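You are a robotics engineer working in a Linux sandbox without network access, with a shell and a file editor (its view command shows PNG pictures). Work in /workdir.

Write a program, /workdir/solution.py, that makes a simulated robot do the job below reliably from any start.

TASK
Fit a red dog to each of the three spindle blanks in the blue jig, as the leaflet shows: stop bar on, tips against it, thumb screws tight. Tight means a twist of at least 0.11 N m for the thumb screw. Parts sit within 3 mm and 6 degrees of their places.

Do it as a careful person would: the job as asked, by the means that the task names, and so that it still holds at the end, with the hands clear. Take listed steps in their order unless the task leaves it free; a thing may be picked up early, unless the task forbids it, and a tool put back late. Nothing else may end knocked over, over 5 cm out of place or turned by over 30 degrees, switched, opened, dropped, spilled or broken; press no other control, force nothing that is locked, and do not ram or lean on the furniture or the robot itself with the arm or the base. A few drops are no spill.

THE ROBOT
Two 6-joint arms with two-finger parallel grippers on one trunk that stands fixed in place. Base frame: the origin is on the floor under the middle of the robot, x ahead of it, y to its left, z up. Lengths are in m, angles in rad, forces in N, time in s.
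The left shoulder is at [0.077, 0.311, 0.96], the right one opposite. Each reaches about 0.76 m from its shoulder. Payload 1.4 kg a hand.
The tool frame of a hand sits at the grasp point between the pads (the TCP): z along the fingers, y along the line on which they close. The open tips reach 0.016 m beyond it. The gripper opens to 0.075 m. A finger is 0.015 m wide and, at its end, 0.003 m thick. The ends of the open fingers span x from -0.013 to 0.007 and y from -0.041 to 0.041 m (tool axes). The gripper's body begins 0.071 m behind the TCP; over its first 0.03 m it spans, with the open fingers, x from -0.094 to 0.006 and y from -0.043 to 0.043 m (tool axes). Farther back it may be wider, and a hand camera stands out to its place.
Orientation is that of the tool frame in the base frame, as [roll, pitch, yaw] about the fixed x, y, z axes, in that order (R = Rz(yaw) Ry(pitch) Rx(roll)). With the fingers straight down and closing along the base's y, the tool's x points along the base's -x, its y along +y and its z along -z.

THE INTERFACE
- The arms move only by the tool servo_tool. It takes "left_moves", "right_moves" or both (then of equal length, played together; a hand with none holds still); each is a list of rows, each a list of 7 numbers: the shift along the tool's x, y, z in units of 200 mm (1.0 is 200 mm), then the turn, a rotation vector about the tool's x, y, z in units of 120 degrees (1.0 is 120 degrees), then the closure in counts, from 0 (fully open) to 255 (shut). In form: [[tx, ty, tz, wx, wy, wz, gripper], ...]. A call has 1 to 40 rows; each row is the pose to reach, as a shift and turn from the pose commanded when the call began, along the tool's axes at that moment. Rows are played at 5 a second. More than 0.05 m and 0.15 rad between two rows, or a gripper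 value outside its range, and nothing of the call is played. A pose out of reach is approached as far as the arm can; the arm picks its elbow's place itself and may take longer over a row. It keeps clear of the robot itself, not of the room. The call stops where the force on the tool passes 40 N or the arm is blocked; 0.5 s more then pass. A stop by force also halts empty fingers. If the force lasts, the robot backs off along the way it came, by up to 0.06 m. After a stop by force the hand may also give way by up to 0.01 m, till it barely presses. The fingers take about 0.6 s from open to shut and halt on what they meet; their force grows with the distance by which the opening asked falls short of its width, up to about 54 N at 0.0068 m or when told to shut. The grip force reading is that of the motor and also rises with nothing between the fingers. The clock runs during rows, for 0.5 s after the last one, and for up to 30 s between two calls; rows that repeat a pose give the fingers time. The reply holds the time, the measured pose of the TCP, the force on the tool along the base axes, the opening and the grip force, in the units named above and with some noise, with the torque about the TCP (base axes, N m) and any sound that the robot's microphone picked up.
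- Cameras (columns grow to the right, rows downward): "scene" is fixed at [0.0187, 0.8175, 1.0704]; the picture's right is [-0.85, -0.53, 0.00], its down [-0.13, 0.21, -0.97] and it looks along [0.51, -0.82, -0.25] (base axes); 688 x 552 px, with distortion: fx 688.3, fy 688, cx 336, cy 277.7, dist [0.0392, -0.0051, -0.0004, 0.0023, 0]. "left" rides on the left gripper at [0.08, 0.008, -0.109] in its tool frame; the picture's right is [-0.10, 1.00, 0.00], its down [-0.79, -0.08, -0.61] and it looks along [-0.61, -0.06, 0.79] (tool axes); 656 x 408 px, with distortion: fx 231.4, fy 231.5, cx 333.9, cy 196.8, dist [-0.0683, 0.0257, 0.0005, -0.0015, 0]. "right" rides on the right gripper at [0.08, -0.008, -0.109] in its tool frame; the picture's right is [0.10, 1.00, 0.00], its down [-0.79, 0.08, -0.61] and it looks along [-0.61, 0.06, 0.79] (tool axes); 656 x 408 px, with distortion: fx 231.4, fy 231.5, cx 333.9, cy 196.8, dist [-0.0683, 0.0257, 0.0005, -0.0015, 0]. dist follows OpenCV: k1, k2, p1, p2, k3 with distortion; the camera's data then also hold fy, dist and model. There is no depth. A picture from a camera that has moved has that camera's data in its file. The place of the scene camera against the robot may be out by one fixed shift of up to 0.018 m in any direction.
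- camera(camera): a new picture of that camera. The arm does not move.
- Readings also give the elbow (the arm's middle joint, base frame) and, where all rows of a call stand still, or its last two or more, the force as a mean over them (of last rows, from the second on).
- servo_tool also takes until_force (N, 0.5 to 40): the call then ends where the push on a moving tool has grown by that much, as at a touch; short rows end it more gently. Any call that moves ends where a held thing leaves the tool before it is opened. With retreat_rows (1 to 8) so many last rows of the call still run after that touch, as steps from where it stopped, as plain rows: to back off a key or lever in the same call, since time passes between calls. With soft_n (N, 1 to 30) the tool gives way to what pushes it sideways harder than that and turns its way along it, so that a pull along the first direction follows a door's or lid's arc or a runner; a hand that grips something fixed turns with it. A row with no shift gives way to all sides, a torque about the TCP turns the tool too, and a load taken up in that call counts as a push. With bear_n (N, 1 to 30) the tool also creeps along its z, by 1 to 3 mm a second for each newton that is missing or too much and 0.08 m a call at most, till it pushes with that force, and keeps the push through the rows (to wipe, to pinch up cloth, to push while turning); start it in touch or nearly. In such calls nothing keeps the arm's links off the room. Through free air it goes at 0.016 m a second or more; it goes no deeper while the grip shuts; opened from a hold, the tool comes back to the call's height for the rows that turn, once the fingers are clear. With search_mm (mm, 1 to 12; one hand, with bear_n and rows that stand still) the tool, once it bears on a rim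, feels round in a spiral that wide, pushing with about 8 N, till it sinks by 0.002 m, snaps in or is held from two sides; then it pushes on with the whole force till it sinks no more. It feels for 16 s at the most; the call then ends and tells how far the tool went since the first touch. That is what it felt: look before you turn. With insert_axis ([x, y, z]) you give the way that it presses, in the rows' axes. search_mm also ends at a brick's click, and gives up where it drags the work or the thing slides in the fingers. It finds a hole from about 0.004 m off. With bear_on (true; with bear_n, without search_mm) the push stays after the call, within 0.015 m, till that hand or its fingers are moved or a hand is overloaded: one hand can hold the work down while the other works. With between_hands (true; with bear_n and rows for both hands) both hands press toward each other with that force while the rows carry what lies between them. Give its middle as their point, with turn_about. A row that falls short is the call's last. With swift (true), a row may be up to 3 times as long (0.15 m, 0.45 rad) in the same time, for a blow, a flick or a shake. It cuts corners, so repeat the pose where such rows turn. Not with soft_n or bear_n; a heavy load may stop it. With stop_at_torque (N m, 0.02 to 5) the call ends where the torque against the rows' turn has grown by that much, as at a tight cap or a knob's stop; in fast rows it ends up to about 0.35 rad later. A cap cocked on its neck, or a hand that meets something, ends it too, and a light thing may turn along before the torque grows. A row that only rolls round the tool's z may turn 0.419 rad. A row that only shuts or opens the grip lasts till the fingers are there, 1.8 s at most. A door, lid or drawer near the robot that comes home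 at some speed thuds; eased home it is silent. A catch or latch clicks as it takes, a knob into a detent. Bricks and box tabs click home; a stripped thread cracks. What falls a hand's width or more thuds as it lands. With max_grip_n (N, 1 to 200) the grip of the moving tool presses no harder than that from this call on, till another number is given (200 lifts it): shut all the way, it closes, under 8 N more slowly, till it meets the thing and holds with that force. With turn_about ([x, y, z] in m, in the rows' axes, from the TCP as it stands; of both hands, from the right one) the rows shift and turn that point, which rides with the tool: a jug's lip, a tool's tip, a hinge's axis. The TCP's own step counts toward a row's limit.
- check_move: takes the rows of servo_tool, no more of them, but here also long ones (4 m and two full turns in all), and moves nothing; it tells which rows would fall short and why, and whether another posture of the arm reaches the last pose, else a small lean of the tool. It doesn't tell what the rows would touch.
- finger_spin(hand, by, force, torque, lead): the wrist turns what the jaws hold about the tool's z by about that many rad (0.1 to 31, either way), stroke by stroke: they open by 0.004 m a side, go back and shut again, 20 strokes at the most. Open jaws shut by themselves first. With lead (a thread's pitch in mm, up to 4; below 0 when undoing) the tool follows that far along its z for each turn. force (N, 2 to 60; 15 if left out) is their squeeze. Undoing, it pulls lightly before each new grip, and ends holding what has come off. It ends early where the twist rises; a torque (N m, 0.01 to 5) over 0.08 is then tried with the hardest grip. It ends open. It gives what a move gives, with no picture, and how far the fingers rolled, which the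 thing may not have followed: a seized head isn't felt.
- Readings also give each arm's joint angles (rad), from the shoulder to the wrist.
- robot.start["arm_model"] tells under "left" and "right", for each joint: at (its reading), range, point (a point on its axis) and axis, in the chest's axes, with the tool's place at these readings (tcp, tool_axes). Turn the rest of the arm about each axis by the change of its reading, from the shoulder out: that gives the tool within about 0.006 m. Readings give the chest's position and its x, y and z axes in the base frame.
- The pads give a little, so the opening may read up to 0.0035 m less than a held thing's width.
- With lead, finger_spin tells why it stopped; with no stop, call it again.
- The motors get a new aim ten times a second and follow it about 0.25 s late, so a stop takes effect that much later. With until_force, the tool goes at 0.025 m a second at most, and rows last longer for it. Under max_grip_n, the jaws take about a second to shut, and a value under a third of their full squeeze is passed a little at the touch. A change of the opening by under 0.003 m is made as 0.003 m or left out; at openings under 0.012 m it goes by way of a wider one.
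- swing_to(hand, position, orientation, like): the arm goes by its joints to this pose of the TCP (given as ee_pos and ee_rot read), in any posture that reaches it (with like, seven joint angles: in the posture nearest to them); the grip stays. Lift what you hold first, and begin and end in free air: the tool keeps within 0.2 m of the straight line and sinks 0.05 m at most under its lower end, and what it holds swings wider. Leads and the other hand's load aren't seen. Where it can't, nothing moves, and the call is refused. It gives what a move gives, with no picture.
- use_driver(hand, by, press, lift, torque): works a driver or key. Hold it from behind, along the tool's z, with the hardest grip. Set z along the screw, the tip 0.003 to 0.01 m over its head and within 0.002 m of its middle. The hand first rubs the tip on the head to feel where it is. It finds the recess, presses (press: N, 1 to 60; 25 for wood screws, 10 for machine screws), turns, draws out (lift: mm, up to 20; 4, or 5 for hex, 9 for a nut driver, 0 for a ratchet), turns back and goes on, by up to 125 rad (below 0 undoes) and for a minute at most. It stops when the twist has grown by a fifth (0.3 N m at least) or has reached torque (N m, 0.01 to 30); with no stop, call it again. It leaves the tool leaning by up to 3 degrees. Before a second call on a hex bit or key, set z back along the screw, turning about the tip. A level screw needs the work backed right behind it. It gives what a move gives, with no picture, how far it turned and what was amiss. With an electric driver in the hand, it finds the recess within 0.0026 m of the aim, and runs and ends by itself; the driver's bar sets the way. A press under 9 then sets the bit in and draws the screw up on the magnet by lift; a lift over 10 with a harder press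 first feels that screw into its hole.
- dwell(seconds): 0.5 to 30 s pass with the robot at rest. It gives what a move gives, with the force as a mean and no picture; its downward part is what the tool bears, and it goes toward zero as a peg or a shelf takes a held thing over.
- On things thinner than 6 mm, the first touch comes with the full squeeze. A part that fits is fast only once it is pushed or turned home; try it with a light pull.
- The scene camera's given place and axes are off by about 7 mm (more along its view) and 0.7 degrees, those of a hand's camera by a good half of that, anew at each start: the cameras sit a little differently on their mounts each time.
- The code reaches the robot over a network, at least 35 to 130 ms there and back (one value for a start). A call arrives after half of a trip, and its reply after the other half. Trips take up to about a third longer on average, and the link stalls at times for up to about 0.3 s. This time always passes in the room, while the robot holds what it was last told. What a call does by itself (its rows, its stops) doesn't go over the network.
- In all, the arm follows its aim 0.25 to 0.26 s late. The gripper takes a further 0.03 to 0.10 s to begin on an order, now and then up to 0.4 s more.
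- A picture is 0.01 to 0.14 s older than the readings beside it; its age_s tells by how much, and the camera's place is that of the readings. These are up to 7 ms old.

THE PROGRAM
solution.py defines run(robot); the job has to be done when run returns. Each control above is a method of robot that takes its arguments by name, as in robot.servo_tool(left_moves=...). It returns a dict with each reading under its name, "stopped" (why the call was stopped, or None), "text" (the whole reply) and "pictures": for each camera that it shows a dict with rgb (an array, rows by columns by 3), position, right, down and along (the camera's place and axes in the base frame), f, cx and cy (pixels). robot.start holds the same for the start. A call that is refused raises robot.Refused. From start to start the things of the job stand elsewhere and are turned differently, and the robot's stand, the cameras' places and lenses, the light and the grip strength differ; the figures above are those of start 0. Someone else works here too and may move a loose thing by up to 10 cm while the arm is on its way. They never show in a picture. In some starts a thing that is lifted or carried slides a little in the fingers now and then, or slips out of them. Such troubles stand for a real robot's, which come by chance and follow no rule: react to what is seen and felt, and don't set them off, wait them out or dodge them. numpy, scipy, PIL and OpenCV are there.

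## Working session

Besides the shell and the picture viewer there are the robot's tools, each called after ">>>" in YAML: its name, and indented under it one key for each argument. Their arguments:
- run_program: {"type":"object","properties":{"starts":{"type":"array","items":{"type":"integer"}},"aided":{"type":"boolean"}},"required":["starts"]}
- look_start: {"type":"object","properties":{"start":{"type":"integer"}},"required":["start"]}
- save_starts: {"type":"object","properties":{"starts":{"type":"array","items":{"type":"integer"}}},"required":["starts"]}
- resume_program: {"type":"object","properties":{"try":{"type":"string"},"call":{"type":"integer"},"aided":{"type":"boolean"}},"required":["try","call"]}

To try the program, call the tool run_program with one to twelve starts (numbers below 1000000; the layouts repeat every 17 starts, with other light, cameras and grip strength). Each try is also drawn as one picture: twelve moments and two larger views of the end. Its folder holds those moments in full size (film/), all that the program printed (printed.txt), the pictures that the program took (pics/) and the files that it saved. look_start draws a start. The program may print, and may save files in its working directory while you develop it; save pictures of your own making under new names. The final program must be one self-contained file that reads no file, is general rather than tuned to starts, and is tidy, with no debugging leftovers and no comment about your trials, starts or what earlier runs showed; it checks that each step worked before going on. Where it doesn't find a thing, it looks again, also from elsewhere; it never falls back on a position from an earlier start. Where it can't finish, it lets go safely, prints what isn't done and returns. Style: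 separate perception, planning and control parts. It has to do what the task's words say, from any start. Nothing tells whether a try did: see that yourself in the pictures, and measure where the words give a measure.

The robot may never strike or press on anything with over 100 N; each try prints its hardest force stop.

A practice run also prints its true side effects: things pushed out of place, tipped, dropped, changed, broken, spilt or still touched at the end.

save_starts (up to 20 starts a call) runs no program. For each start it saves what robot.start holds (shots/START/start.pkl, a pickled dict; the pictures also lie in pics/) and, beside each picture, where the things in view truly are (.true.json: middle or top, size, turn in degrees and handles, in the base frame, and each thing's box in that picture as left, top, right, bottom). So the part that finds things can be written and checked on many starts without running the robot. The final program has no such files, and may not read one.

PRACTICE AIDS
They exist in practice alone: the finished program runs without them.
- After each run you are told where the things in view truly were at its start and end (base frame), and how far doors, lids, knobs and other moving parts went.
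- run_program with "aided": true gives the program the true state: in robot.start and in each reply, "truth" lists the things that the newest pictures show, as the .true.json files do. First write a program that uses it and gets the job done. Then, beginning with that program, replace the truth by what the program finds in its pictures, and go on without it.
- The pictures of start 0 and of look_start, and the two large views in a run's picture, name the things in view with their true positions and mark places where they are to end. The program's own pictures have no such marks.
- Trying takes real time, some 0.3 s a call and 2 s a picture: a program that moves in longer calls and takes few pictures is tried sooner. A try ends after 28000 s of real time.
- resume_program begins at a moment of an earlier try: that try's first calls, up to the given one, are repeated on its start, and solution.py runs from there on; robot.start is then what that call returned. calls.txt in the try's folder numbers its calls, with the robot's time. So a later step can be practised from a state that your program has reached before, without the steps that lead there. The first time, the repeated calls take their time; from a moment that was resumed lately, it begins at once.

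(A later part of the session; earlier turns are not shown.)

```bash
cd /workdir && cat src/20_models.py src/30_vision.py
```

```text
# ======================================================================================
# Models of the things
# ======================================================================================

class Shape:
    """A drawing made in mm and kept in m: edges for the cameras, convex solids for clearance.

    An edge point with a radius stands for the flank of a cylinder around that point.
    """

    def __init__(self, step):
        self.step = step
        self.strokes, self.solids, self.corners, self.colours = [], [], [], []

    def stroke(self, points, directions, radius=0.0):
        number = np.full(len(points), len(self.strokes))
        self.strokes.append((points * MM, np.broadcast_to(directions, points.shape),
                             np.full(len(points), radius * MM), number))

    def line(self, start, end, radius=0.0):
        start, end = np.array(start, float), np.array(end, float)
        count = max(1, round(norm(end - start) / self.step))
        share = (np.arange(count)[:, None] + 0.5) / count
        self.stroke(start + share * (end - start), unit(end - start), radius)

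    def chain(self, points, closed=True):
        for k in range(len(points) - (not closed)):
            self.line(points[k], points[(k + 1) % len(points)])

    def arc(self, centre, plane, radius, first=0.0, last=2 * np.pi):
        count = max(8, round((last - first) * radius / self.step))
        angle = first + (np.arange(count)[:, None] + 0.5) * (last - first) / count
        u, v = plane
        self.stroke(centre + radius * (np.cos(angle) * u + np.sin(angle) * v),
                    np.cos(angle) * v - np.sin(angle) * u)

    def solid(self, points, colour=None):
        hull = ConvexHull(np.array(points, float))
        self.solids.append(np.unique(hull.equations.round(5), axis=0) * [1, 1, 1, MM])
        self.corners.append(hull.points[hull.vertices] * MM)
        self.colours.append(colour)

    def prism(self, outline, offset, foot=True):
        near = np.array(outline, float)
        if foot:
            self.chain(near)
        self.chain(near + offset)
        for corner in near:
            self.line(corner, corner + offset)

    def box(self, x, y, z, foot=False, colour=None):
        outline = [(x[i], y[j], z[0]) for i, j in ((0, 0), (1, 0), (1, 1), (0, 1))]
        self.prism(outline, (z[1] - z[0]) * Z, foot)
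        self.solid(grid(x, y, z), colour)

    def cylinder(self, start, end, radius, colour=None):
        u, v = across(np.subtract(end, start))
        angle = np.arange(16)[:, None] * np.pi / 8
        rim = radius * (np.cos(angle) * u + np.sin(angle) * v)
        self.solid(np.r_[start + rim, end + rim], colour)

    def rod(self, start, end, radius, rims=(True, True), colour=None):
        for flank in (radius, -radius):
            self.line(start, end, flank)
        for drawn, centre in zip(rims, (start, end)):
            if drawn:
                self.arc(centre, across(np.subtract(end, start)), radius)
        self.cylinder(start, end, radius, colour)

    def notched_plate(self, place, thickness, half_length, foot, top, pitch, half_width, depth):
        """An upright plate with three V notches; place maps (along, through, up) to a point."""
        crest = [(-half_length, top)]
        for middle in (-pitch, 0, pitch):
            crest += [(middle - half_width, top), (middle, top - depth), (middle + half_width, top)]
        crest += [(half_length, top)]
        outline = [(-half_length, foot)] + crest + [(half_length, foot)]
        self.prism([place(a, 0, up) for a, up in outline],
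                   np.subtract(place(0, thickness, 0), place(0, 0, 0)))
        for k in range(0, 12, 3):
            tooth = crest[max(k - 1, 0):k + 3]
            tooth += [(tooth[0][0], 0), (tooth[-1][0], 0)]
            self.solid([place(a, t, up) for a, up in tooth for t in (0, thickness)])

    def finish(self):
        if self.strokes:
            self.points, self.directions, self.radii, self.numbers = (
                np.concatenate(column) for column in zip(*self.strokes))
        self.spheres = [(c.mean(0), norm(c - c.mean(0), axis=1).max()) for c in self.corners]
        every = np.concatenate(self.corners)
        self.low, self.high = every.min(0), every.max(0)
        self.middle, self.size = (self.low + self.high) / 2, norm(self.high - self.low) / 2
        return self

    def skin(self, spacing):
        """Points spread over the faces of the solids, and the solid that each lies on."""
        points, owners = [], []
        for number, corners in enumerate(self.corners):
            spread = []
            for a, b, c in corners[ConvexHull(corners).simplices]:
                count = int(max(norm(b - a), norm(c - a), norm(c - b)) / spacing * 2) + 1
                shares = grid(*[np.linspace(0, 1, count + 1)] * 2)
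                spread.append(a + shares[shares.sum(1) < 1.001] @ [b - a, c - a])
            spread = np.concatenate(spread)
            kept = np.unique((spread / spacing).round(), axis=0, return_index=True)[1]
            points.append(np.r_[corners, spread[kept]])
            owners.append(np.full(len(points[-1]), number))
        return np.concatenate(points), np.concatenate(owners)

    def edge_points(self, eye, chosen=slice(None)):
        """Where the edges lie for an eye at a point of the shape's frame."""
        points, directions = self.points[chosen], self.directions[chosen]
        radii = self.radii[chosen, None]
        sight = eye - points
        sight -= directions * np.sum(sight * directions, axis=1, keepdims=True)
        sine = np.clip(np.abs(radii) / (norm(sight, axis=1, keepdims=True) + 1e-9), 0, 1)
        sight = unit(sight)
        return (points + radii * np.sqrt(1 - sine ** 2) * np.cross(directions, sight)
                + np.abs(radii) * sine * sight)

    def hides(self, eye, points, swell):
        """Which points the solids hide from an eye, all in the shape's frame."""
        hidden = np.zeros(len(points), bool)
        rays = points - eye
        lengths = norm(rays, axis=1) + 1e-9
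        for planes, (centre, radius) in zip(self.solids, self.spheres):
            along = np.clip(rays @ (centre - eye) / lengths ** 2, 0, 1)
            near = np.nonzero(norm(eye + along[:, None] * rays - centre, axis=1)
                              < radius + abs(swell))[0]
            if len(near):
                slope = rays[near] @ planes[:, :3].T
                slope[slope == 0] = 1e-12
                crossing = (swell - planes[:, :3] @ eye - planes[:, 3]) / slope
                enters = np.where(slope < 0, crossing, 0).max(1)
                leaves = np.where(slope > 0, crossing, 1).min(1)
                hidden[near] |= np.maximum(enters, 0) < np.minimum(leaves, 1)
        return hidden

    def distances(self, points, limit):
        """Distance of each point from the solids, up to a limit; below zero inside."""
        result = np.full(len(points), limit)
        near = np.nonzero(((points > self.low - limit) & (points < self.high + limit)).all(1))[0]
        if len(near):
            for planes in self.solids:
                outside = (points[near] @ planes[:, :3].T + planes[:, 3]).max(1)
                result[near] = np.minimum(result[near], outside)
        return result


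SLOT_X = (55.0, 0.0, -55.0)
SLOT_TOP, PIN_BLOCK_TOP, PIN_TOP, BORE_HEIGHT = 47.0, 44.0, 72.5, 58.3
PIN_X, PIN_Y = 27.5, 26.0
BOARD_TOP, DOG_RAIL_TOP, SCREW_RAIL_TOP = 10.0, 46.0, 32.0
RAIL_X = (60.0, 0.0, -60.0)
DOG_TOP, DOG_TAIL = 16.4, 45.0
HEAD_RADIUS, HEAD_HEIGHT, COLLAR_END, SCREW_LENGTH = 10.9, 11.0, 15.4, 34.6
BLANK_LENGTH, BLANK_COLLAR = 140.0, 115.0
LEVEL = (X, Y)


def draw_jig():
    """Origin on the table under the middle slot; x along the slots, y toward the pins."""
    shape = Shape(2.5)
    shape.box((-94.4, 94.4), (-127.5, 51.3), (0, 11.6), colour='blue')
    shape.box((-74.9, 74.9), (-11.05, 11.05), (11.6, SLOT_TOP), colour='blue')
    shape.box((-74.9, 74.9), (18.1, 33.7), (11.6, PIN_BLOCK_TOP), colour='blue')
    for x in SLOT_X:
        shape.chain([(x + 3.33 * i, 6.28 * j, SLOT_TOP)
                     for i, j in ((-1, -1), (1, -1), (1, 1), (-1, 1))])
    for x in (-PIN_X, PIN_X):
        shape.rod((x, PIN_Y, PIN_BLOCK_TOP), (x, PIN_Y, PIN_TOP - 1.6), 4, (False, True))
        shape.arc((x, PIN_Y, PIN_TOP), LEVEL, 2.5)
    for face in (-30.1, -92.15):
        shape.notched_plate(lambda a, t, up: (a, face + t, up), 6.25, 71.1, 11.6, 59.7,
                            SLOT_X[0], 6.94, 7.1)
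    for x, y in grid((-85.15, 85.15), (-118.25, 42.05)):
        shape.arc((x, y, 14), LEVEL, 4.36)
    return shape.finish()


def draw_dog_board():
    """Origin on the table under the middle dog; x along the rails."""
    shape = Shape(3)
    shape.box((-100, 100), (-105, 105), (0, BOARD_TOP), colour='wood')
    shape.box((-85, 85), (-14, 14), (BOARD_TOP, DOG_RAIL_TOP), colour='wood')
    shape.box((-85, 85), (-84, -56), (BOARD_TOP, SCREW_RAIL_TOP), colour='wood')
    for x in RAIL_X:
        shape.arc((x, -70, SCREW_RAIL_TOP), LEVEL, 3.4)
    return shape.finish()


def draw_blank_board():
    """Origin on the table under the middle blank; x along the blanks, toward their collars."""
    shape = Shape(3)
    shape.box((-100, 100), (-105, 105), (0, BOARD_TOP), colour='wood')
    for face in (-54, 30):
        shape.notched_plate(lambda a, t, up: (face + t, a, up), 8, 66, BOARD_TOP, 31.4,
                            50, 6.9, 7.0)
    return shape.finish()


def draw_leaflet():
    """Origin on the table under the middle of the sheet's lower edge; x away from the reader."""
    shape = Shape(6)
    sheet = [(0, -210, 2), (0, 210, 2), (138, 210, 265), (138, -210, 265)]
    shape.chain(sheet)
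    shape.solid(sheet + [(4, -210, 0), (4, 210, 0), (190, -210, 0), (190, 210, 0)], 'white')
    return shape.finish()


def draw_bar():
    """Origin in the middle; y along the bar, z along its holes."""
    shape = Shape(2)
    shape.box((-8, 8), (-70, 70), (-11, 11), foot=True, colour='yellow')
    for y, z in grid((-PIN_X, PIN_X), (-11, 11)):
        shape.arc((0, y, z), LEVEL, 4.27)
    return shape.finish()


def draw_dog():
    """Origin in the bore; x along the bore, z toward the threaded hole."""
    shape = Shape(1)
    half, radius, boss, tail = 5.9, 12.1, 7.05, 3.0
    upper, lower = np.arccos(boss / radius), np.arccos(tail / radius)
    for x in (-half, half):
        shape.arc((x, 0, 0), (Y, Z), radius, -lower, upper)
        shape.arc((x, 0, 0), (Y, Z), radius, np.pi - upper, np.pi + lower)
        shape.arc((x, 0, 0), (Y, Z), 4.3)
        for sign in (-1, 1):
            shape.line((x, sign * boss, radius * np.sin(upper)), (x, sign * boss, DOG_TOP))
            shape.line((x, sign * tail, -radius * np.sin(lower)), (x, sign * tail, -DOG_TAIL))
    shape.rod((-half, 0, 0), (half, 0, 0), radius, (False, False), 'red')
    for width, z in ((boss, DOG_TOP), (tail, -DOG_TAIL)):
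        shape.chain([(i * half, j * width, z) for i, j in ((-1, -1), (1, -1), (1, 1), (-1, 1))])
        shape.solid(grid((-half, half), (-width, width), (0, z)), 'red')
    shape.arc((0, 0, DOG_TOP), LEVEL, 2.8)
    return shape.finish()


def draw_blank():
    """Origin in the middle; z from the tip toward the collar."""
    shape = Shape(1.5)
    half = BLANK_LENGTH / 2
    shape.rod(-half * Z, (BLANK_COLLAR - half) * Z, 4, (True, False), 'steel')
    shape.rod((BLANK_COLLAR - half) * Z, half * Z, 5.8, colour='steel')
    return shape.finish()


def draw_screw():
    """Origin in the middle of the head; z from the tip toward the head."""
    shape = Shape(1)
    top = HEAD_HEIGHT / 2
    shape.rod(top * Z, -top * Z, HEAD_RADIUS, colour='yellow')
    shape.rod(-top * Z, (top - COLLAR_END) * Z, 5.2, (False, True), 'yellow')
    shape.rod((top - COLLAR_END) * Z, (top - SCREW_LENGTH) * Z, 2.5, (False, True), 'steel')
    return shape.finish()


def draw_furniture():
    """The table, the robot's own stand and the cabinet to its right, in the base frame."""
    shape = Shape(10)
    shape.solid(grid((150, 1200), (-900, 900), (600, TABLE_TOP / MM)))
    shape.solid(grid((-200, 150), (-450, 450), (600, 930)))
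    shape.solid(grid((430, 1200), (-1200, -560), (600, 1100)))
    return shape.finish()


def draw_unknown():
    """Where things may stand before the table has been surveyed, in the base frame."""
    shape = Shape(10)
    shape.solid(grid((150, 1200), (-900, 900), (600, 785)))
    shape.solid([(x, y, z) for x, z in ((680, 740), (800, 1010), (1200, 740), (1200, 1010))
                 for y in (-900, 900)])
    return shape.finish()


# Rows of z, back edge x, inner face y and outer face y, measured from the pad.
FINGER_PROFILE = np.array([(16, -3, 0, 3.2), (4, -16.7, 0.4, 5.2), (-8, -26.9, 0.9, 6.9),
                           (-30, -45.4, 2, 15.4), (-48, -62, 2.8, 22.6), (-66, -94, 3.7, 25)])


def draw_finger(sign):
    """One finger in the tool frame, with the gripper shut."""
    shape = Shape(1.2)
    z, back, inner, outer = FINGER_PROFILE.T
    front = 6.8 + (16 - z) * 0.01
    shape.chain(np.c_[front, sign * outer, z][:5], closed=False)
    shape.chain(np.c_[back, sign * (inner - 0.2), z][:4], closed=False)
    shape.chain(np.c_[front, sign * (inner - 0.2), z][1:], closed=False)
    shape.line((front[0], sign * 0.7, z[0]), (front[0], sign * 2.7, z[0]))
    shape.line((front[0] - 1, 0, z[0]), (back[0], 0, z[0]))
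    rings = [[(front[k], sign * inner[k], z[k]), (front[k], sign * outer[k], z[k]),
              (back[k], sign * inner[k], z[k]), (back[k], sign * max(3, 0.6 * outer[k]), z[k])]
             for k in range(len(z))]
    for upper, lower in zip(rings, rings[1:]):
        shape.solid(upper + lower)
    return shape.finish()


def draw_hand():
    """The gripper's body and the wrist, in the tool frame."""
    shape = Shape(5)
    shape.solid(grid((-94, 7), (-50, 50), (-101, -64)))
    shape.cylinder((-44, 0, -101), (-44, 0, -200), 38)
    return shape.finish()


def draw_camera():
    """The hand camera and its stalk, in the tool frame."""
    shape = Shape(5)
    shape.solid(carry(turn(Y, -37.6 * DEG), grid((-15, 15), (-23, 23), (-28, 2))) + (80, 0, -109))
    shape.cylinder((85, 0, -118), (-10, 0, -125), 9)
    return shape.finish()


def draw_link(*points):
    shape = Shape(10)
    for start, end in zip(points, points[1:]):
        shape.cylinder(start, end, 42)
    return shape.finish()


SHAPES = {'jig': draw_jig(), 'dog board': draw_dog_board(), 'blank board': draw_blank_board(),
          'leaflet': draw_leaflet(), 'bar': draw_bar(), 'dog': draw_dog(), 'blank': draw_blank(),
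          'screw': draw_screw(), 'furniture': draw_furniture(), 'hand': draw_hand(),
          'camera': draw_camera(), 'finger+': draw_finger(1), 'finger-': draw_finger(-1),
          'unknown': draw_unknown(), 'upper arm': draw_link((0, 0, 0), (0, 0, 290)),
          'forearm': draw_link((-30, 0, 0), (50, 0, 60), (280, 0, 60)),
          'wrist': draw_link((0, 0, 20), (0, 0, -100))}
SKINS = {kind: SHAPES[kind].skin(spacing * MM) for kind, spacing in (
< truncated 46 characters >rew', 2.5), ('finger+', 4), ('finger-', 4),
    ('hand', 12), ('camera', 8), ('jig', 12), ('dog board', 12), ('blank board', 12),
    ('leaflet', 30), ('upper arm', 40), ('forearm', 30), ('wrist', 20))}


@dataclass(eq=False)
class Thing:
    kind: str
    pose: np.ndarray
    seated: bool = False

    @property
    def shape(self):
        return SHAPES[self.kind]

    @property
    def middle(self):
        return carry(self.pose, self.shape.middle)

    def at(self, pose):
        return Thing(self.kind, pose)


def hand_things(pose, gap):
    """Fingers, body and camera of a hand at a tool pose."""
    return [Thing('finger+', pose @ shift(gap / 2 * Y)), Thing('finger-', pose @ shift(-gap / 2 * Y)),
            Thing('hand', pose), Thing('camera', pose)]


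def arm_things(side, joints, gap):
    *links, _, tool = link_poses(side, joints)
    return hand_things(tool, gap) + [Thing(kind, pose) for kind, pose
                                     in zip(('upper arm', 'forearm', 'wrist'), links)]


FURNITURE = Thing('furniture', np.eye(4))
# ======================================================================================
# Perception: pictures and outlines
# ======================================================================================

def stiffness(turns, shifts):
    """The weight matrix of a belief in a pose, from its standard deviations."""
    return np.diag(1 / np.r_[np.broadcast_to(turns, 3), np.broadcast_to(shifts, 3)] ** 2)


FREE = stiffness(20 * DEG, 15 * MM)
RESTING = stiffness(np.array([0.3, 0.3, 20]) * DEG, np.array([15, 15, 0.5]) * MM)
FIXED = stiffness(0.001 * DEG, 0.001 * MM)
EDGE_NOISE = 1.0
SECTORS = 8


def colour_masks(image):
    red, green, blue = np.moveaxis(cv2.GaussianBlur(image, (0, 0), 0.7) + 2, -1, 0)
    top = np.maximum(np.maximum(red, green), blue)
    low = np.minimum(np.minimum(red, green), blue)
    yellow = (np.minimum(red, green) - blue > 0.45 * top) & (red > 0.95 * green) & (top > 25)
    scarlet = (red > 1.75 * green) & (red > 1.75 * blue) & (top > 25)
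    grey = top - low < 0.25 * top
    return {'yellow': yellow, 'red': scarlet,
            'blue': (blue > 1.45 * red) & (blue > 1.12 * green) & (top > 25),
            'wood': (red > 1.08 * green) & (red > 1.3 * blue) & (top > 25) & ~yellow & ~scarlet,
            'white': grey & (top > 70), 'steel': top - low < 0.35 * top}


class Shot:
    """One picture of a hand camera, with the belief in where that camera was."""

    def __init__(self, picture, side, joints, gap, bystanders):
        self.side, self.joints, self.gap, self.bystanders = side, joints, gap, bystanders
        self.rgb = np.asarray(picture['rgb'], np.uint8)
        self.lens = np.array([[picture['f'], 0, picture['cx']],
                              [0, picture.get('fy', picture['f']), picture['cy']], [0, 0, 1.0]])
        self.distortion = np.array(picture.get('dist', np.zeros(5)), float)
        self.pose, self.weight = np.eye(4), FIXED
        self.covered = np.zeros(self.rgb.shape[:2], bool)
        self.cache = {}

    @property
    def eye(self):
        return self.pose[:3, 3]

    def cached(self, key, make):
        if key not in self.cache:
            self.cache[key] = make()
        return self.cache[key]

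    @property
    def image(self):
        return self.cached('image', lambda: self.rgb.astype(np.float32))

    def colour(self, name):
        return self.cached('colours', lambda: colour_masks(self.image))[name]

    def pixels(self, points, pose=None):
        """Pixels of base frame points; far outside the picture for those behind the lens."""
        pose = self.pose if pose is None else pose
        local = (points - pose[:3, 3]) @ pose[:3, :3]
        depth = np.maximum(local[..., 2], 1e-3)
        x, y = np.clip(local[..., 0] / depth, -2.5, 2.5), np.clip(local[..., 1] / depth, -2.5, 2.5)
        k1, k2, p1, p2, k3 = self.distortion
        r2 = x * x + y * y
        gain = 1 + r2 * (k1 + r2 * (k2 + r2 * k3))
        bent = np.stack([x * gain + 2 * p1 * x * y + p2 * (r2 + 2 * x * x),
                         y * gain + p1 * (r2 + 2 * y * y) + 2 * p2 * x * y], -1)
        return np.where(local[..., 2:] > 0.015, bent * np.diag(self.lens)[:2] + self.lens[:2, 2], -1e4)

    def ray(self, pixel):
        flat = cv2.undistortPoints(np.array([[pixel]], float), self.lens, self.distortion).ravel()
        return unit(self.pose[:3, :3] @ np.r_[flat, 1])

    def cells(self, pixels):
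        """Row and column of each pixel, and whether it is in the open part of the picture."""
        height, width = self.covered.shape
        column = np.clip(np.rint(pixels[..., 0]), 0, width - 1).astype(int)
        row = np.clip(np.rint(pixels[..., 1]), 0, height - 1).astype(int)
        inside = (column > 2) & (column < width - 3) & (row > 2) & (row < height - 3)
        return row, column, inside & ~self.covered[row, column]

    def silhouette(self, things, swell):
        """The pixels that some things take up, widened by a number of pixels."""
        mask = np.zeros(self.covered.shape, np.uint8)
        for thing in things:
            points, owners = SKINS[thing.kind]
            pixels = self.pixels(carry(thing.pose, points))
            for owner in range(owners.max() + 1):
                part = pixels[(owners == owner) & (np.abs(pixels).max(1) < 900)]
                if len(part) > 2:
                    cv2.fillConvexPoly(mask, cv2.convexHull(part.round().astype(np.int32)), 1)
        disc = cv2.getStructuringElement(cv2.MORPH_ELLIPSE, (2 * swell + 1,) * 2)
        return cv2.dilate(mask, disc) > 0

    def edge_maps(self, slack):
        """For each sector of directions: is there an edge that way within some pixels?"""
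        def make():
            smooth = cv2.GaussianBlur(self.image, (0, 0), 0.8)
            du, dv = cv2.Sobel(smooth, -1, 1, 0) / 8, cv2.Sobel(smooth, -1, 0, 1) / 8
            angles = np.arange(SECTORS) * np.pi / SECTORS
            slopes = [norm(du * np.float32(np.cos(a)) + dv * np.float32(np.sin(a)), axis=2)
                      for a in angles]
            disc = cv2.getStructuringElement(cv2.MORPH_ELLIPSE, (2 * slack + 1,) * 2)
            maps = []
            for k, slope in enumerate(slopes):
                sharp = np.maximum(slope - slopes[k - SECTORS // 2] - 0.5, 0)
                maps.append(cv2.GaussianBlur(cv2.dilate(sharp / (sharp + 4), disc), (0, 0),
                                             0.5 + slack / 2))
            return (255 * np.array(maps)).astype(np.uint8)
        return self.cached(slack, make)

    def find_edges(self, pixels, normals, reach):
        """The offset along each normal to the likeliest edge, and that edge's clarity."""
        steps = np.arange(-reach - 1.5, reach + 1.51, 0.5)
        tangents = normals @ [[0, -1], [1, 0]]
        profile = 0
        for aside in (-1, 0, 1):
            spots = (pixels + aside * tangents)[:, None] + steps[:, None] * normals[:, None]
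            profile = profile + cv2.remap(self.image, spots.astype(np.float32), None,
                                          cv2.INTER_CUBIC, borderMode=cv2.BORDER_REPLICATE) / 3
        slope = norm(profile[:, 3:] - profile[:, :-3], axis=2) / 1.5
        middles = (steps[4:-1] + steps[1:-4]) / 2
        before, here, after = slope[:, :-2], slope[:, 1:-1], slope[:, 2:]
        offsets = middles + 0.25 * (before - after) / np.minimum(before - 2 * here + after, -1e-6)
        merit = ((here >= before) & (here > after) & (here > 2)) * here / (here + 12)
        merit = merit * np.exp(-0.5 * (middles / (0.8 * reach)) ** 2)
        best = np.arange(len(pixels)), merit.argmax(1)
        found = merit[best] > 0
        return np.where(found, offsets[best], 0), found * here[best] ** 2 / (here[best] ** 2 + 64)


def unhidden(eye, points, things, owner=None):
    """Which points, of an owner or of none, can be seen from an eye past some things."""
    seen = np.ones(len(points), bool)
    for thing in ([owner] if owner else []) + things:
        rays = points[seen] - eye
        to_middle = thing.middle - eye
        along = np.clip(rays @ to_middle / (np.sum(rays ** 2, axis=1) + 1e-12), 0, 1)
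        if (norm(along[:, None] * rays - to_middle, axis=1) < thing.shape.size).any():
            back = inv(thing.pose)
            swell = 0.7 * MM if 'finger' in thing.kind and thing is not owner else -0.15 * MM
            seen[seen] = ~thing.shape.hides(carry(back, eye), carry(back, points[seen]), swell)
    return seen


def outline(shot, view, thing, blockers, crop=True):
    """A thing's visible edge points from a camera pose, with their pixels, normals and strokes."""
    eye = view[:3, 3]
    points = carry(thing.pose, thing.shape.edge_points(carry(inv(thing.pose), eye)))
    pixels = shot.pixels(points, view)
    chosen = np.nonzero(shot.cells(pixels)[2] if crop else pixels[:, 0] > -1e3)[0]
    chosen = chosen[unhidden(eye, points[chosen], blockers, thing)]
    ahead = points[chosen] + 1e-4 * thing.shape.directions[chosen] @ thing.pose[:3, :3].T
    normals = unit(shot.pixels(ahead, view) - pixels[chosen]) @ [[0, 1], [-1, 0]]
    return points[chosen], pixels[chosen], normals, thing.shape.numbers[chosen]


def uncrowded(pixels, normals, strokes):
    """Which edge points have no other edge running close beside them."""
    clear = np.ones(len(pixels), bool)
    if len(pixels):
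        pairs = cKDTree(pixels).query_pairs(4.0, output_type='ndarray')
        a, b = np.r_[pairs, pairs[:, ::-1]].T
        step = pixels[b] - pixels[a]
        beside = np.abs(np.sum(step * normals[a], axis=1))
        parallel = np.abs(np.sum(normals[a] * normals[b], axis=1)) > 0.8
        clear[a[(strokes[a] != strokes[b]) & parallel & (beside > 0.3) & (beside < 2.2)
                & (np.sum(step ** 2, axis=1) - beside ** 2 < 4)]] = False
    return clear


@dataclass
class Fit:
    """Poses and weights of the shots and then the things, and how well each thing matched."""
    poses: list
    weights: list
    match: np.ndarray
    support: np.ndarray


def align(shots, things, weights, scenery=(), reaches=(5, 3, 2, 2), shot_weights=None):
    """Moves the cameras and the things, against the weights of their present poses, until the
    things' outlines lie on the edges in the pictures. The scenery only blocks the view."""
    beliefs = [body.pose for body in list(shots) + list(things)]
    poses = list(beliefs)
    size = 6 * len(poses)
    prior = np.zeros((size, size))
    for k, weight in enumerate(list(shot_weights or [s.weight for s in shots]) + list(weights)):
        prior[6 * k:6 * k + 6, 6 * k:6 * k + 6] = weight
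    for reach in reaches:
        placed = [thing.at(pose) for thing, pose in zip(things, poses[len(shots):])]
        blocks = []
        for (s, shot), (t, thing) in itertools.product(enumerate(shots), enumerate(placed)):
            blockers = placed[:t] + placed[t + 1:] + list(scenery) + shot.bystanders
            points, pixels, normals, strokes = outline(shot, poses[s], thing, blockers)
            if reach < 3:
                kept = uncrowded(pixels, normals, strokes)
                points, pixels, normals = points[kept], pixels[kept], normals[kept]
            if len(points) < 3:
                continue
            slope = np.stack([np.sum((shot.pixels(points + 1e-5 * axis, poses[s]) - pixels)
                                     * normals, axis=1) / 1e-5 for axis in (X, Y, Z)], 1)
            effect = np.c_[-np.cross(points - poses[s][:3, 3], slope), -slope,
                           np.cross(points - thing.pose[:3, 3], slope), slope]
            first = 6 * (len(shots) + t)
            blocks.append((t, np.r_[6 * s:6 * s + 6, first:first + 6], effect,
                           *shot.find_edges(pixels, normals, reach)))
        pull = prior @ np.concatenate([twist_between(*pair) for pair in zip(poses, beliefs)])
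        step = np.zeros(size)
        for width in reach / np.array([1, 2, 3, 4]):
            total, push = prior.copy(), pull.copy()
            for _, columns, effect, offsets, clarity in blocks:
                trust = clarity / (1 + ((offsets - effect @ step[columns]) / width) ** 2) ** 2
                weighted = effect.T * trust / EDGE_NOISE ** 2
                total[np.ix_(columns, columns)] += weighted @ effect
                push[columns] += weighted @ offsets
            step = np.linalg.solve(total, push)
        poses = [nudge(pose, twist) for pose, twist in zip(poses, step.reshape(-1, 6))]
    hits, support = np.zeros(len(things)), np.zeros(len(things))
    for t, columns, effect, offsets, clarity in blocks:
        hits[t] += np.sum((np.abs(offsets - effect @ step[columns]) < 0.8) & (clarity > 0.1))
        support[t] += len(offsets)
    spread = inv(total)
    return Fit(poses, [inv(spread[k:k + 6, k:k + 6]) for k in range(0, size, 6)],
               hits / np.maximum(support, 1), support)


def painted_points(shot, thing, blockers):
    """Visible points of a thing's coloured faces, by colour."""
    points, owners = SKINS[thing.kind]
    points = carry(thing.pose, points)
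    colours = np.array(thing.shape.colours)[owners]
    seen = unhidden(shot.eye, points, blockers, thing)
    return {name: points[seen & (colours == name)] for name in set(thing.shape.colours) - {None}}


def colour_match(shots, thing, scenery):
    """The share of a thing's visible surface that has its colour, and the points behind it."""
    hits = count = 0
    for shot in shots:
        for name, points in painted_points(shot, thing, scenery + shot.bystanders).items():
            row, column, inside = shot.cells(shot.pixels(points))
            hits += np.sum(shot.colour(name)[row, column] & inside)
            count += inside.sum()
    return hits / max(count, 1), count


def rate_guesses(shots, thing, offsets, scenery, slack):
    """How well a thing matches the pictures when it is shifted by each of some offsets."""
    edge_sum, edge_count, colour_sum, colour_count = np.zeros((4, len(offsets)))
    for shot in shots:
        blockers = scenery + shot.bystanders
        points, _, normals, _ = outline(shot, shot.pose, thing, blockers, crop=False)
        thin = slice(None, None, len(points) // 150 + 1)
        sector = np.rint(heading(normals[thin]) / np.pi * SECTORS).astype(int) % SECTORS
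        row, column, inside = shot.cells(shot.pixels(points[thin] + offsets[:, None]))
        edge_sum += np.sum(shot.edge_maps(slack)[sector, row, column] * inside, axis=1) / 255
        edge_count += inside.sum(1)
        for name, points in painted_points(shot, thing, blockers).items():
            thin = slice(None, None, len(points) // 80 + 1)
            row, column, inside = shot.cells(shot.pixels(points[thin] + offsets[:, None]))
            colour_sum += np.sum(shot.colour(name)[row, column] & inside, axis=1)
            colour_count += inside.sum(1)
    return edge_sum / (edge_count + 15) + 0.6 * colour_sum / (colour_count + 8)
```

```bash
cd /workdir && cat src/35_calibration.py src/40_scene.py
```

```text
# ======================================================================================
# Perception: where the hands and their cameras truly are
# ======================================================================================

def picture_pose(picture):
    """The camera pose that the motors' readings give."""
    axes = np.array([picture['right'], picture['down'], picture['along']], float).T
    pose = shift(picture['position'])
    pose[:3, :3] = Rotation.from_matrix(axes).as_matrix()
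    return pose


def read_pose(reply, side):
    pose = shift(reply[side + '_ee_pos'])
    pose[:3, :3] = Rotation.from_euler('xyz', reply[side + '_ee_rot']).as_matrix()
    return pose


ROUGH_CAMERA = stiffness(3 * DEG, 12 * MM)
CAMERA_SCATTER = stiffness(0.25 * DEG, 0.9 * MM)


class Calibration:
    """The offsets of one arm's joint readings and the true seat of its camera."""

    def __init__(self, side, start):
        self.side = side
        self.given_mount = inv(read_pose(start, side)) @ picture_pose(start['pictures'][side])
        self.mount = self.finger_mount = self.given_mount
        self.mount_weight = stiffness(0.5 * DEG, 6 * MM)
        self.offsets = np.zeros(6)
        self.sightings = []

    def tool(self, joints):
        return tool_pose(self.side, joints + self.offsets)

    def place(self, shot):
        """Sets a shot's camera pose by the arm's readings, and marks what the hand covers."""
        tool = self.tool(shot.joints)
        shot.pose = tool @ self.mount
        shot.weight = CAMERA_SCATTER if len(self.sightings) > 2 else ROUGH_CAMERA
        shot.covered = shot.silhouette(hand_things(tool, shot.gap)[:3], 2)

    def fit_mount(self, shots):
        """Finds the camera's seat from the edges of the fingers; tells how well they matched."""
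        best = None
        for offset in grid((-5, 0, 5), (-5, 0, 5), (-8, 0, 8)) * MM:
            mount, weight, match = self.given_mount @ shift(offset), self.mount_weight, 0
            for shot in shots:
                shot.pose, shot.covered = mount, np.zeros_like(shot.covered)
                fingers = hand_things(np.eye(4), shot.gap)[:2]
                fit = align([shot], fingers, [FIXED] * 2, shot_weights=[weight])
                mount, weight, match = fit.poses[0], fit.weights[0], match + fit.match.mean()
            if best is None or match > best[0]:
                best = match, mount, weight
        match, self.finger_mount, self.mount_weight = best
        self.mount = self.finger_mount
        return match / len(shots)


def calibrate(calibrations):
    """Fits joint offsets and camera seats to all sightings of the things that lie on the table.

    A sighting is the joint readings, the thing, its pose from the camera and that pose's weight.
    """
    marks = list({id(s[1]): s[1] for c in calibrations for s in c.sightings}.values())
    roots = [[np.linalg.cholesky(inv(inv(weight) + inv(CAMERA_SCATTER))).T
              for *_, weight in c.sightings] for c in calibrations]

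    def unpack(values):
        arms = [(own[:6], nudge(c.finger_mount, own[6:]))
                for c, own in zip(calibrations, values[:24].reshape(2, 12))]
        return arms, [nudge(mark.pose, np.r_[0, 0, yaw, x, y, 0])
                      for mark, (yaw, x, y) in zip(marks, values[24:].reshape(-1, 3))]

    def residuals(values):
        arms, poses = unpack(values)
        rows = [values[24:] / 0.1]
        for c, (offsets, mount), own, own_roots in zip(calibrations, arms,
                                                       values[:24].reshape(2, 12), roots):
            loose = inv(inv(c.mount_weight) + inv(stiffness(0.1 * DEG, 0.3 * MM)))
            rows += [offsets / (2.5 * DEG), np.linalg.cholesky(loose).T @ own[6:]]
            if c.sightings:
                views = tool_pose(c.side, np.array([s[0] for s in c.sightings]) + offsets) @ mount
                rows += [root @ twist_between(poses[marks.index(mark)] @ inv(seen), view)
                         for (_, mark, seen, _), view, root in zip(c.sightings, views, own_roots)]
        return np.concatenate(rows)

    guess = np.zeros(24 + 3 * len(marks))
    guess[:6], guess[12:18] = (c.offsets for c in calibrations)
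    arms, poses = unpack(least_squares(residuals, guess, loss='soft_l1', f_scale=2.0,
                                       x_scale=0.01, max_nfev=12).x)
    for c, (offsets, mount) in zip(calibrations, arms):
        c.offsets, c.mount = offsets, mount
    for mark, pose in zip(marks, poses):
        mark.pose = pose
# ======================================================================================
# Perception: the things on the table
# ======================================================================================

@dataclass
class Kind:
    """What to expect of a kind of thing: number, colour, and the ways in which it can lie."""
    count: int
    colour: str
    attitudes: tuple = (np.eye(4),)
    period: float = 360 * DEG
    area: float = 0.0


FITTINGS = {'jig': Kind(1, 'blue', area=0.004), 'leaflet': Kind(1, 'white', area=0.01),
            'dog board': Kind(1, 'wood', area=0.006), 'blank board': Kind(1, 'wood', area=0.006)}
PARTS = {'bar': Kind(1, 'yellow', (np.eye(4), turn(Y, 90 * DEG)), 180 * DEG, 4e-4),
         'dog': Kind(3, 'red', (np.eye(4), turn(Y, 90 * DEG)), 360 * DEG, 8e-5),
         'screw': Kind(3, 'yellow', tuple(turn(Y, np.array([0, 45, 70, 93, 180]) * DEG)),
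                       360 * DEG, 8e-5),
         'blank': Kind(3, 'steel', (turn(Y, 90 * DEG),), 360 * DEG, 3e-4)}
BOARDS = ('dog board', 'blank board')
WORK_AREA = np.array([(0.16, -0.62), (0.95, 0.66)])
SETTLED = stiffness(np.array([0.02, 0.02, 0.3]) * DEG, np.array([1, 1, 0.02]) * MM)
ON_TABLE = stiffness(np.array([0.02, 0.02, 10]) * DEG, np.array([15, 15, 0.02]) * MM)


def on_level(shot, pixel, height):
    ray = shot.ray(pixel)
    return shot.eye + ray * (height - shot.eye[2]) / min(ray[2], -1e-3)


def in_work_area(point):
    return bool(np.all((point[:2] > WORK_AREA[0]) & (point[:2] < WORK_AREA[1])))


def best_few(guesses, count, distance, angle):
    """The best rated of (rating, pose) pairs, leaving out those that are nearly alike."""
    kept = []
    for _, pose in sorted(guesses, key=lambda guess: -guess[0]):
        twists = [twist_between(pose, other) for other in kept]
        if all(norm(t[:3]) > angle or norm(t[3:]) > distance for t in twists):
            kept.append(pose)
            if len(kept) == count:
                break
    return kept


def try_poses(shots, kind, poses, offsets, scenery, slack):
    """Rates each pose at the best of some offsets."""
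    guesses = []
    for pose in poses:
        ratings = rate_guesses(shots, Thing(kind, pose), offsets, scenery, slack)
        guesses.append((ratings.max(), shift(offsets[ratings.argmax()]) @ pose))
    return guesses


class Scene:
    """All that is known to be on the table; a held part is not among it."""

    def __init__(self):
        self.things = []

    def all(self, *kinds):
        return [thing for thing in self.things if thing.kind in kinds]

    def one(self, kind):
        return next(iter(self.all(kind)), None)

    def others(self, *things):
        return [thing for thing in self.things if thing not in things]

    def blobs(self, shot, kind, height):
        """Area and middle pixel of the patches of a kind's colour that nothing known explains."""
        alike = [thing for thing in self.things
                 if thing.kind == 'leaflet' or kind.colour in thing.shape.colours
                 or (kind.colour == 'steel' and thing.kind == 'jig')]
        mask = shot.colour(kind.colour) & ~shot.covered & ~shot.silhouette(alike + shot.bystanders, 4)
        mask = cv2.morphologyEx(mask.astype(np.uint8), cv2.MORPH_CLOSE, np.ones((3, 3)))
        _, _, boxes, middles = cv2.connectedComponentsWithStats(mask)
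        found = []
        for count, pixel in zip(boxes[1:, cv2.CC_STAT_AREA], middles[1:]):
            if count > 25:
                point = on_level(shot, pixel, height)
                depth = (point - shot.eye) @ shot.pose[:3, 2]
                if in_work_area(point) and count * (depth / shot.lens[0, 0]) ** 2 > kind.area:
                    found.append((count, pixel))
        return found

    def close_in(self, shot, name, pose, scenery):
        """Fits the jig, a board or the leaflet to one picture, from within a centimetre."""
        near = np.arange(-12, 13, 2) * MM
        _, pose = max(try_poses([shot], name, pose @ turn(Z, np.arange(-6, 7, 2) * DEG),
                                grid(near, near, [0]), scenery, 2), key=lambda guess: guess[0])
        fit = align([shot], [Thing(name, pose)], [ON_TABLE], scenery, (8, 6, 4, 3, 2, 2),
                    [10 * ROUGH_CAMERA])
        enough = fit.support[0] / (fit.support[0] + 0.05 * len(SHAPES[name].points))
        return fit.match[0] * enough, pose, inv(fit.poses[0]) @ fit.poses[1]

    def find_fittings(self, names, shots):
        """Looks for one of some fittings that share a colour, in each patch of that colour."""
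        leaflet = 'leaflet' in names
        height = TABLE_TOP + (0.1 if leaflet else 0.02)
        yaws = np.arange(-40, 41, 8) if leaflet else np.arange(0, 360, 8)
        wide = np.arange(-1, 1.01, 0.1) * (0.16 if leaflet else 0.09)
        for shot in shots:
            for _, pixel in sorted(self.blobs(shot, FITTINGS[names[0]], height),
                                   key=lambda blob: -blob[0])[:3]:
                if all(self.one(name) for name in names):
                    return
                anchor = shift(np.r_[on_level(shot, pixel, height)[:2], TABLE_TOP])
                rated = []
                for name in names:
                    poses = anchor @ turn(Z, yaws * DEG) @ shift(-SHAPES[name].middle * [1, 1, 0])
                    coarse = try_poses([shot], name, poses, grid(wide, wide, [0]), self.things, 5)
                    rated += [(*self.close_in(shot, name, pose, self.things)[:2], name)
                              for pose in best_few(coarse, 5, 1.0, 20 * DEG)]
                quality, pose, name = max(rated, key=lambda entry: entry[0])
                self.note('fitting', name, quality, sorted((round(r[0], 2), r[2]) for r in rated)[::-1])
                if quality > 0.58 and not self.one(name):
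                    self.things.append(Thing(name, pose))

    def note(self, *a):
        pass

    def sight(self, shot, fitting, spread):
        """A fitting's pose as one picture shows it, for the calibration; None if unclear."""
        scenery = self.others(fitting)
        wide = np.linspace(-spread, spread, 2 * round(spread / 0.006) + 1)
        guesses = try_poses([shot], fitting.kind, fitting.pose @ turn(Z, np.array([-5, 0, 5]) * DEG),
                            grid(wide, wide, [0]), scenery, 4)
        quality, _, seen = max((self.close_in(shot, fitting.kind, pose, scenery)
                                for pose in best_few(guesses, 2, 0.012, 1)), key=lambda e: e[0])
        self.note('sight', shot.side, fitting.kind, round(quality, 2))
        if quality < 0.58:
            return None
        fit = align([shot], [fitting.at(shot.pose @ seen)], [FIXED], (), (3, 2), [ROUGH_CAMERA])
        return shot.joints, fitting, inv(fit.poses[0]) @ shot.pose @ seen, fit.weights[0]

    def register(self, shots):
        """Corrects the camera poses by the jig and the boards, and forgets a board that has gone."""
        marks = self.all('jig', 'dog board', 'blank board')
        fit = align(shots, marks, [FIXED if m.kind == 'jig' else SETTLED for m in marks],
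                    self.others(*marks))
        gone = [mark for mark, match, support in zip(marks, fit.match, fit.support)
                if mark.kind != 'jig' and match < 0.35 and support > 0.4 * len(mark.shape.points)]
        if gone:
            self.things = self.others(*gone)
            self.find_fittings(BOARDS, shots)
            return
        for shot, pose, weight in zip(shots, fit.poses, fit.weights):
            shot.pose, shot.weight = pose, weight

    def measure(self, shots, part, weight=FREE, reaches=(5, 3, 2, 2)):
        """Fits a part; gives its pose, the quality of the fit and the edge points behind it."""
        scenery = self.others(part)
        fit = align(shots, [part], [weight], scenery, reaches)
        colour, _ = colour_match(shots, part.at(fit.poses[-1]), scenery)
        return fit.poses[-1], fit.match[0] * min(1.0, colour + 0.2), fit.support[0]

    def spot(self, shot, pixel, shots, colour):
        """The point on a pixel's ray that has a colour in all pictures that show it."""
        points = np.array([on_level(shot, pixel, TABLE_TOP + h) for h in np.arange(4, 110, 2) * MM])
        free = np.min([t.shape.distances(carry(inv(t.pose), points), 0.05)
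                       for t in self.all(*FITTINGS) + [FURNITURE]], axis=0)
        votes = np.where(unhidden(shot.eye, points, self.all(*FITTINGS)) & (free > 2 * MM), 0, -9.0)
        votes -= np.abs(free - 11 * MM) / 0.05
        for other in shots:
            row, column, inside = other.cells(other.pixels(points))
            density = other.cached(colour, lambda: cv2.GaussianBlur(
                other.colour(colour).astype(np.float32), (0, 0), 4))
            seen = inside & unhidden(other.eye, points, self.all(*FITTINGS))
            votes += np.where(seen, density[row, column], 0.3)
        return points[votes.argmax()]

    def part_guesses(self, name, anchor, shots):
        kind, guesses = PARTS[name], []
        long = SHAPES[name].size > 0.05
        around = np.arange(-4, 5, 2) * MM
        for attitude in kind.attitudes:
            upright_screw = name == 'screw' and abs(attitude[2, 2]) > 0.99
            yaws = np.arange(0, 1e-3 if upright_screw else kind.period, (6 if long else 15) * DEG)
            for pose in shift(anchor) @ turn(Z, yaws) @ attitude:
                lengthwise = pose[:3, np.argmax(SHAPES[name].high - SHAPES[name].low)]
                slides = np.arange(-48, 49, 4) * MM if long else np.arange(-12, 13, 4) * MM \
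                    if name == 'dog' else np.zeros(1)
                offsets = (slides[:, None, None] * lengthwise
                           + grid(around, around, around[::2])).reshape(-1, 3)
                guesses += try_poses(shots, name, [pose], offsets, self.things, 3 if long else 1)
        return best_few(guesses, 5, 0.01, 25 * DEG)

    def adopt(self, name, poses, shots):
        """Takes in the best fit from some first guesses, if it is good."""
        fits = [self.measure(shots, Thing(name, pose), reaches=(7, 5, 3, 2, 2)) for pose in poses]
        pose, quality, support = max(fits, key=lambda fit: fit[1] * fit[2] / (fit[2] + 30))
        good = quality > 0.45 and support > 50
        if good:
            self.things.append(Thing(name, pose))
        return good

    def find_parts(self, name, shots, wanted):
        """Looks for parts of a kind until the scene has the wanted number."""
        kind, tried = PARTS[name], []
        for _ in range(8):
            if len(self.all(name)) >= wanted:
                return
            blobs = sorted(((count, shot, pixel) for shot in shots
                            for count, pixel in self.blobs(shot, kind, TABLE_TOP + 0.02)),
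                           key=lambda blob: -blob[0])
            anchors = (self.spot(shot, pixel, shots, kind.colour) for _, shot, pixel in blobs)
            anchor = next((a for a in anchors if all(norm(a - b) > 0.012 for b in tried)), None)
            if anchor is None:
                return
            tried.append(anchor)
            views = self.best_views(anchor, shots)
            self.adopt(name, self.part_guesses(name, anchor, views), views)

    def best_views(self, point, shots, count=3):
        """The nearest shots that show a point."""
        showing = [shot for shot in shots if shot.cells(shot.pixels(point))[2]
                   and unhidden(shot.eye, point[None] + 5 * MM * Z, self.all(*FITTINGS))[0]]
        return sorted(showing or shots, key=lambda shot: norm(shot.eye - point))[:count]

    def find_racked_blanks(self, shots, wanted):
        board = self.one('blank board')
        for y in (-50, 0, 50) if board else ():
            place = board.pose @ shift(np.array([0, y, 30]) * MM) @ turn(Y, 90 * DEG)
            taken = any(norm(b.middle - place[:3, 3]) < 0.03 for b in self.all('blank'))
            if not taken and len(self.all('blank')) < wanted:
                views = self.best_views(place[:3, 3], shots)
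                slides = np.arange(-30, 31, 2)[:, None] * MM * place[:3, 2]
                guesses = try_poses(views, 'blank', [place, place @ turn(X, np.pi)], slides,
                                    self.things, 1)
                self.adopt('blank', [pose for _, pose in guesses], views)

    def update(self, shots, wanted):
        """Brings the scene up to date with new pictures; wanted tells the parts not in a hand."""
        self.register(shots)
        for part in self.all(*PARTS):
            views = [shot for shot in shots if norm(shot.eye - part.middle) < 0.32]
            if views and not part.seated:
                pose, quality, support = self.measure(views, part)
                if support > 80 and quality < 0.35:
                    self.things.remove(part)
                elif support > 80 and quality > 0.5 and len(views) > 1:
                    part.pose = pose
        self.find_racked_blanks(shots, wanted['blank'])
        for name in PARTS:
            self.find_parts(name, shots, wanted[name])
```

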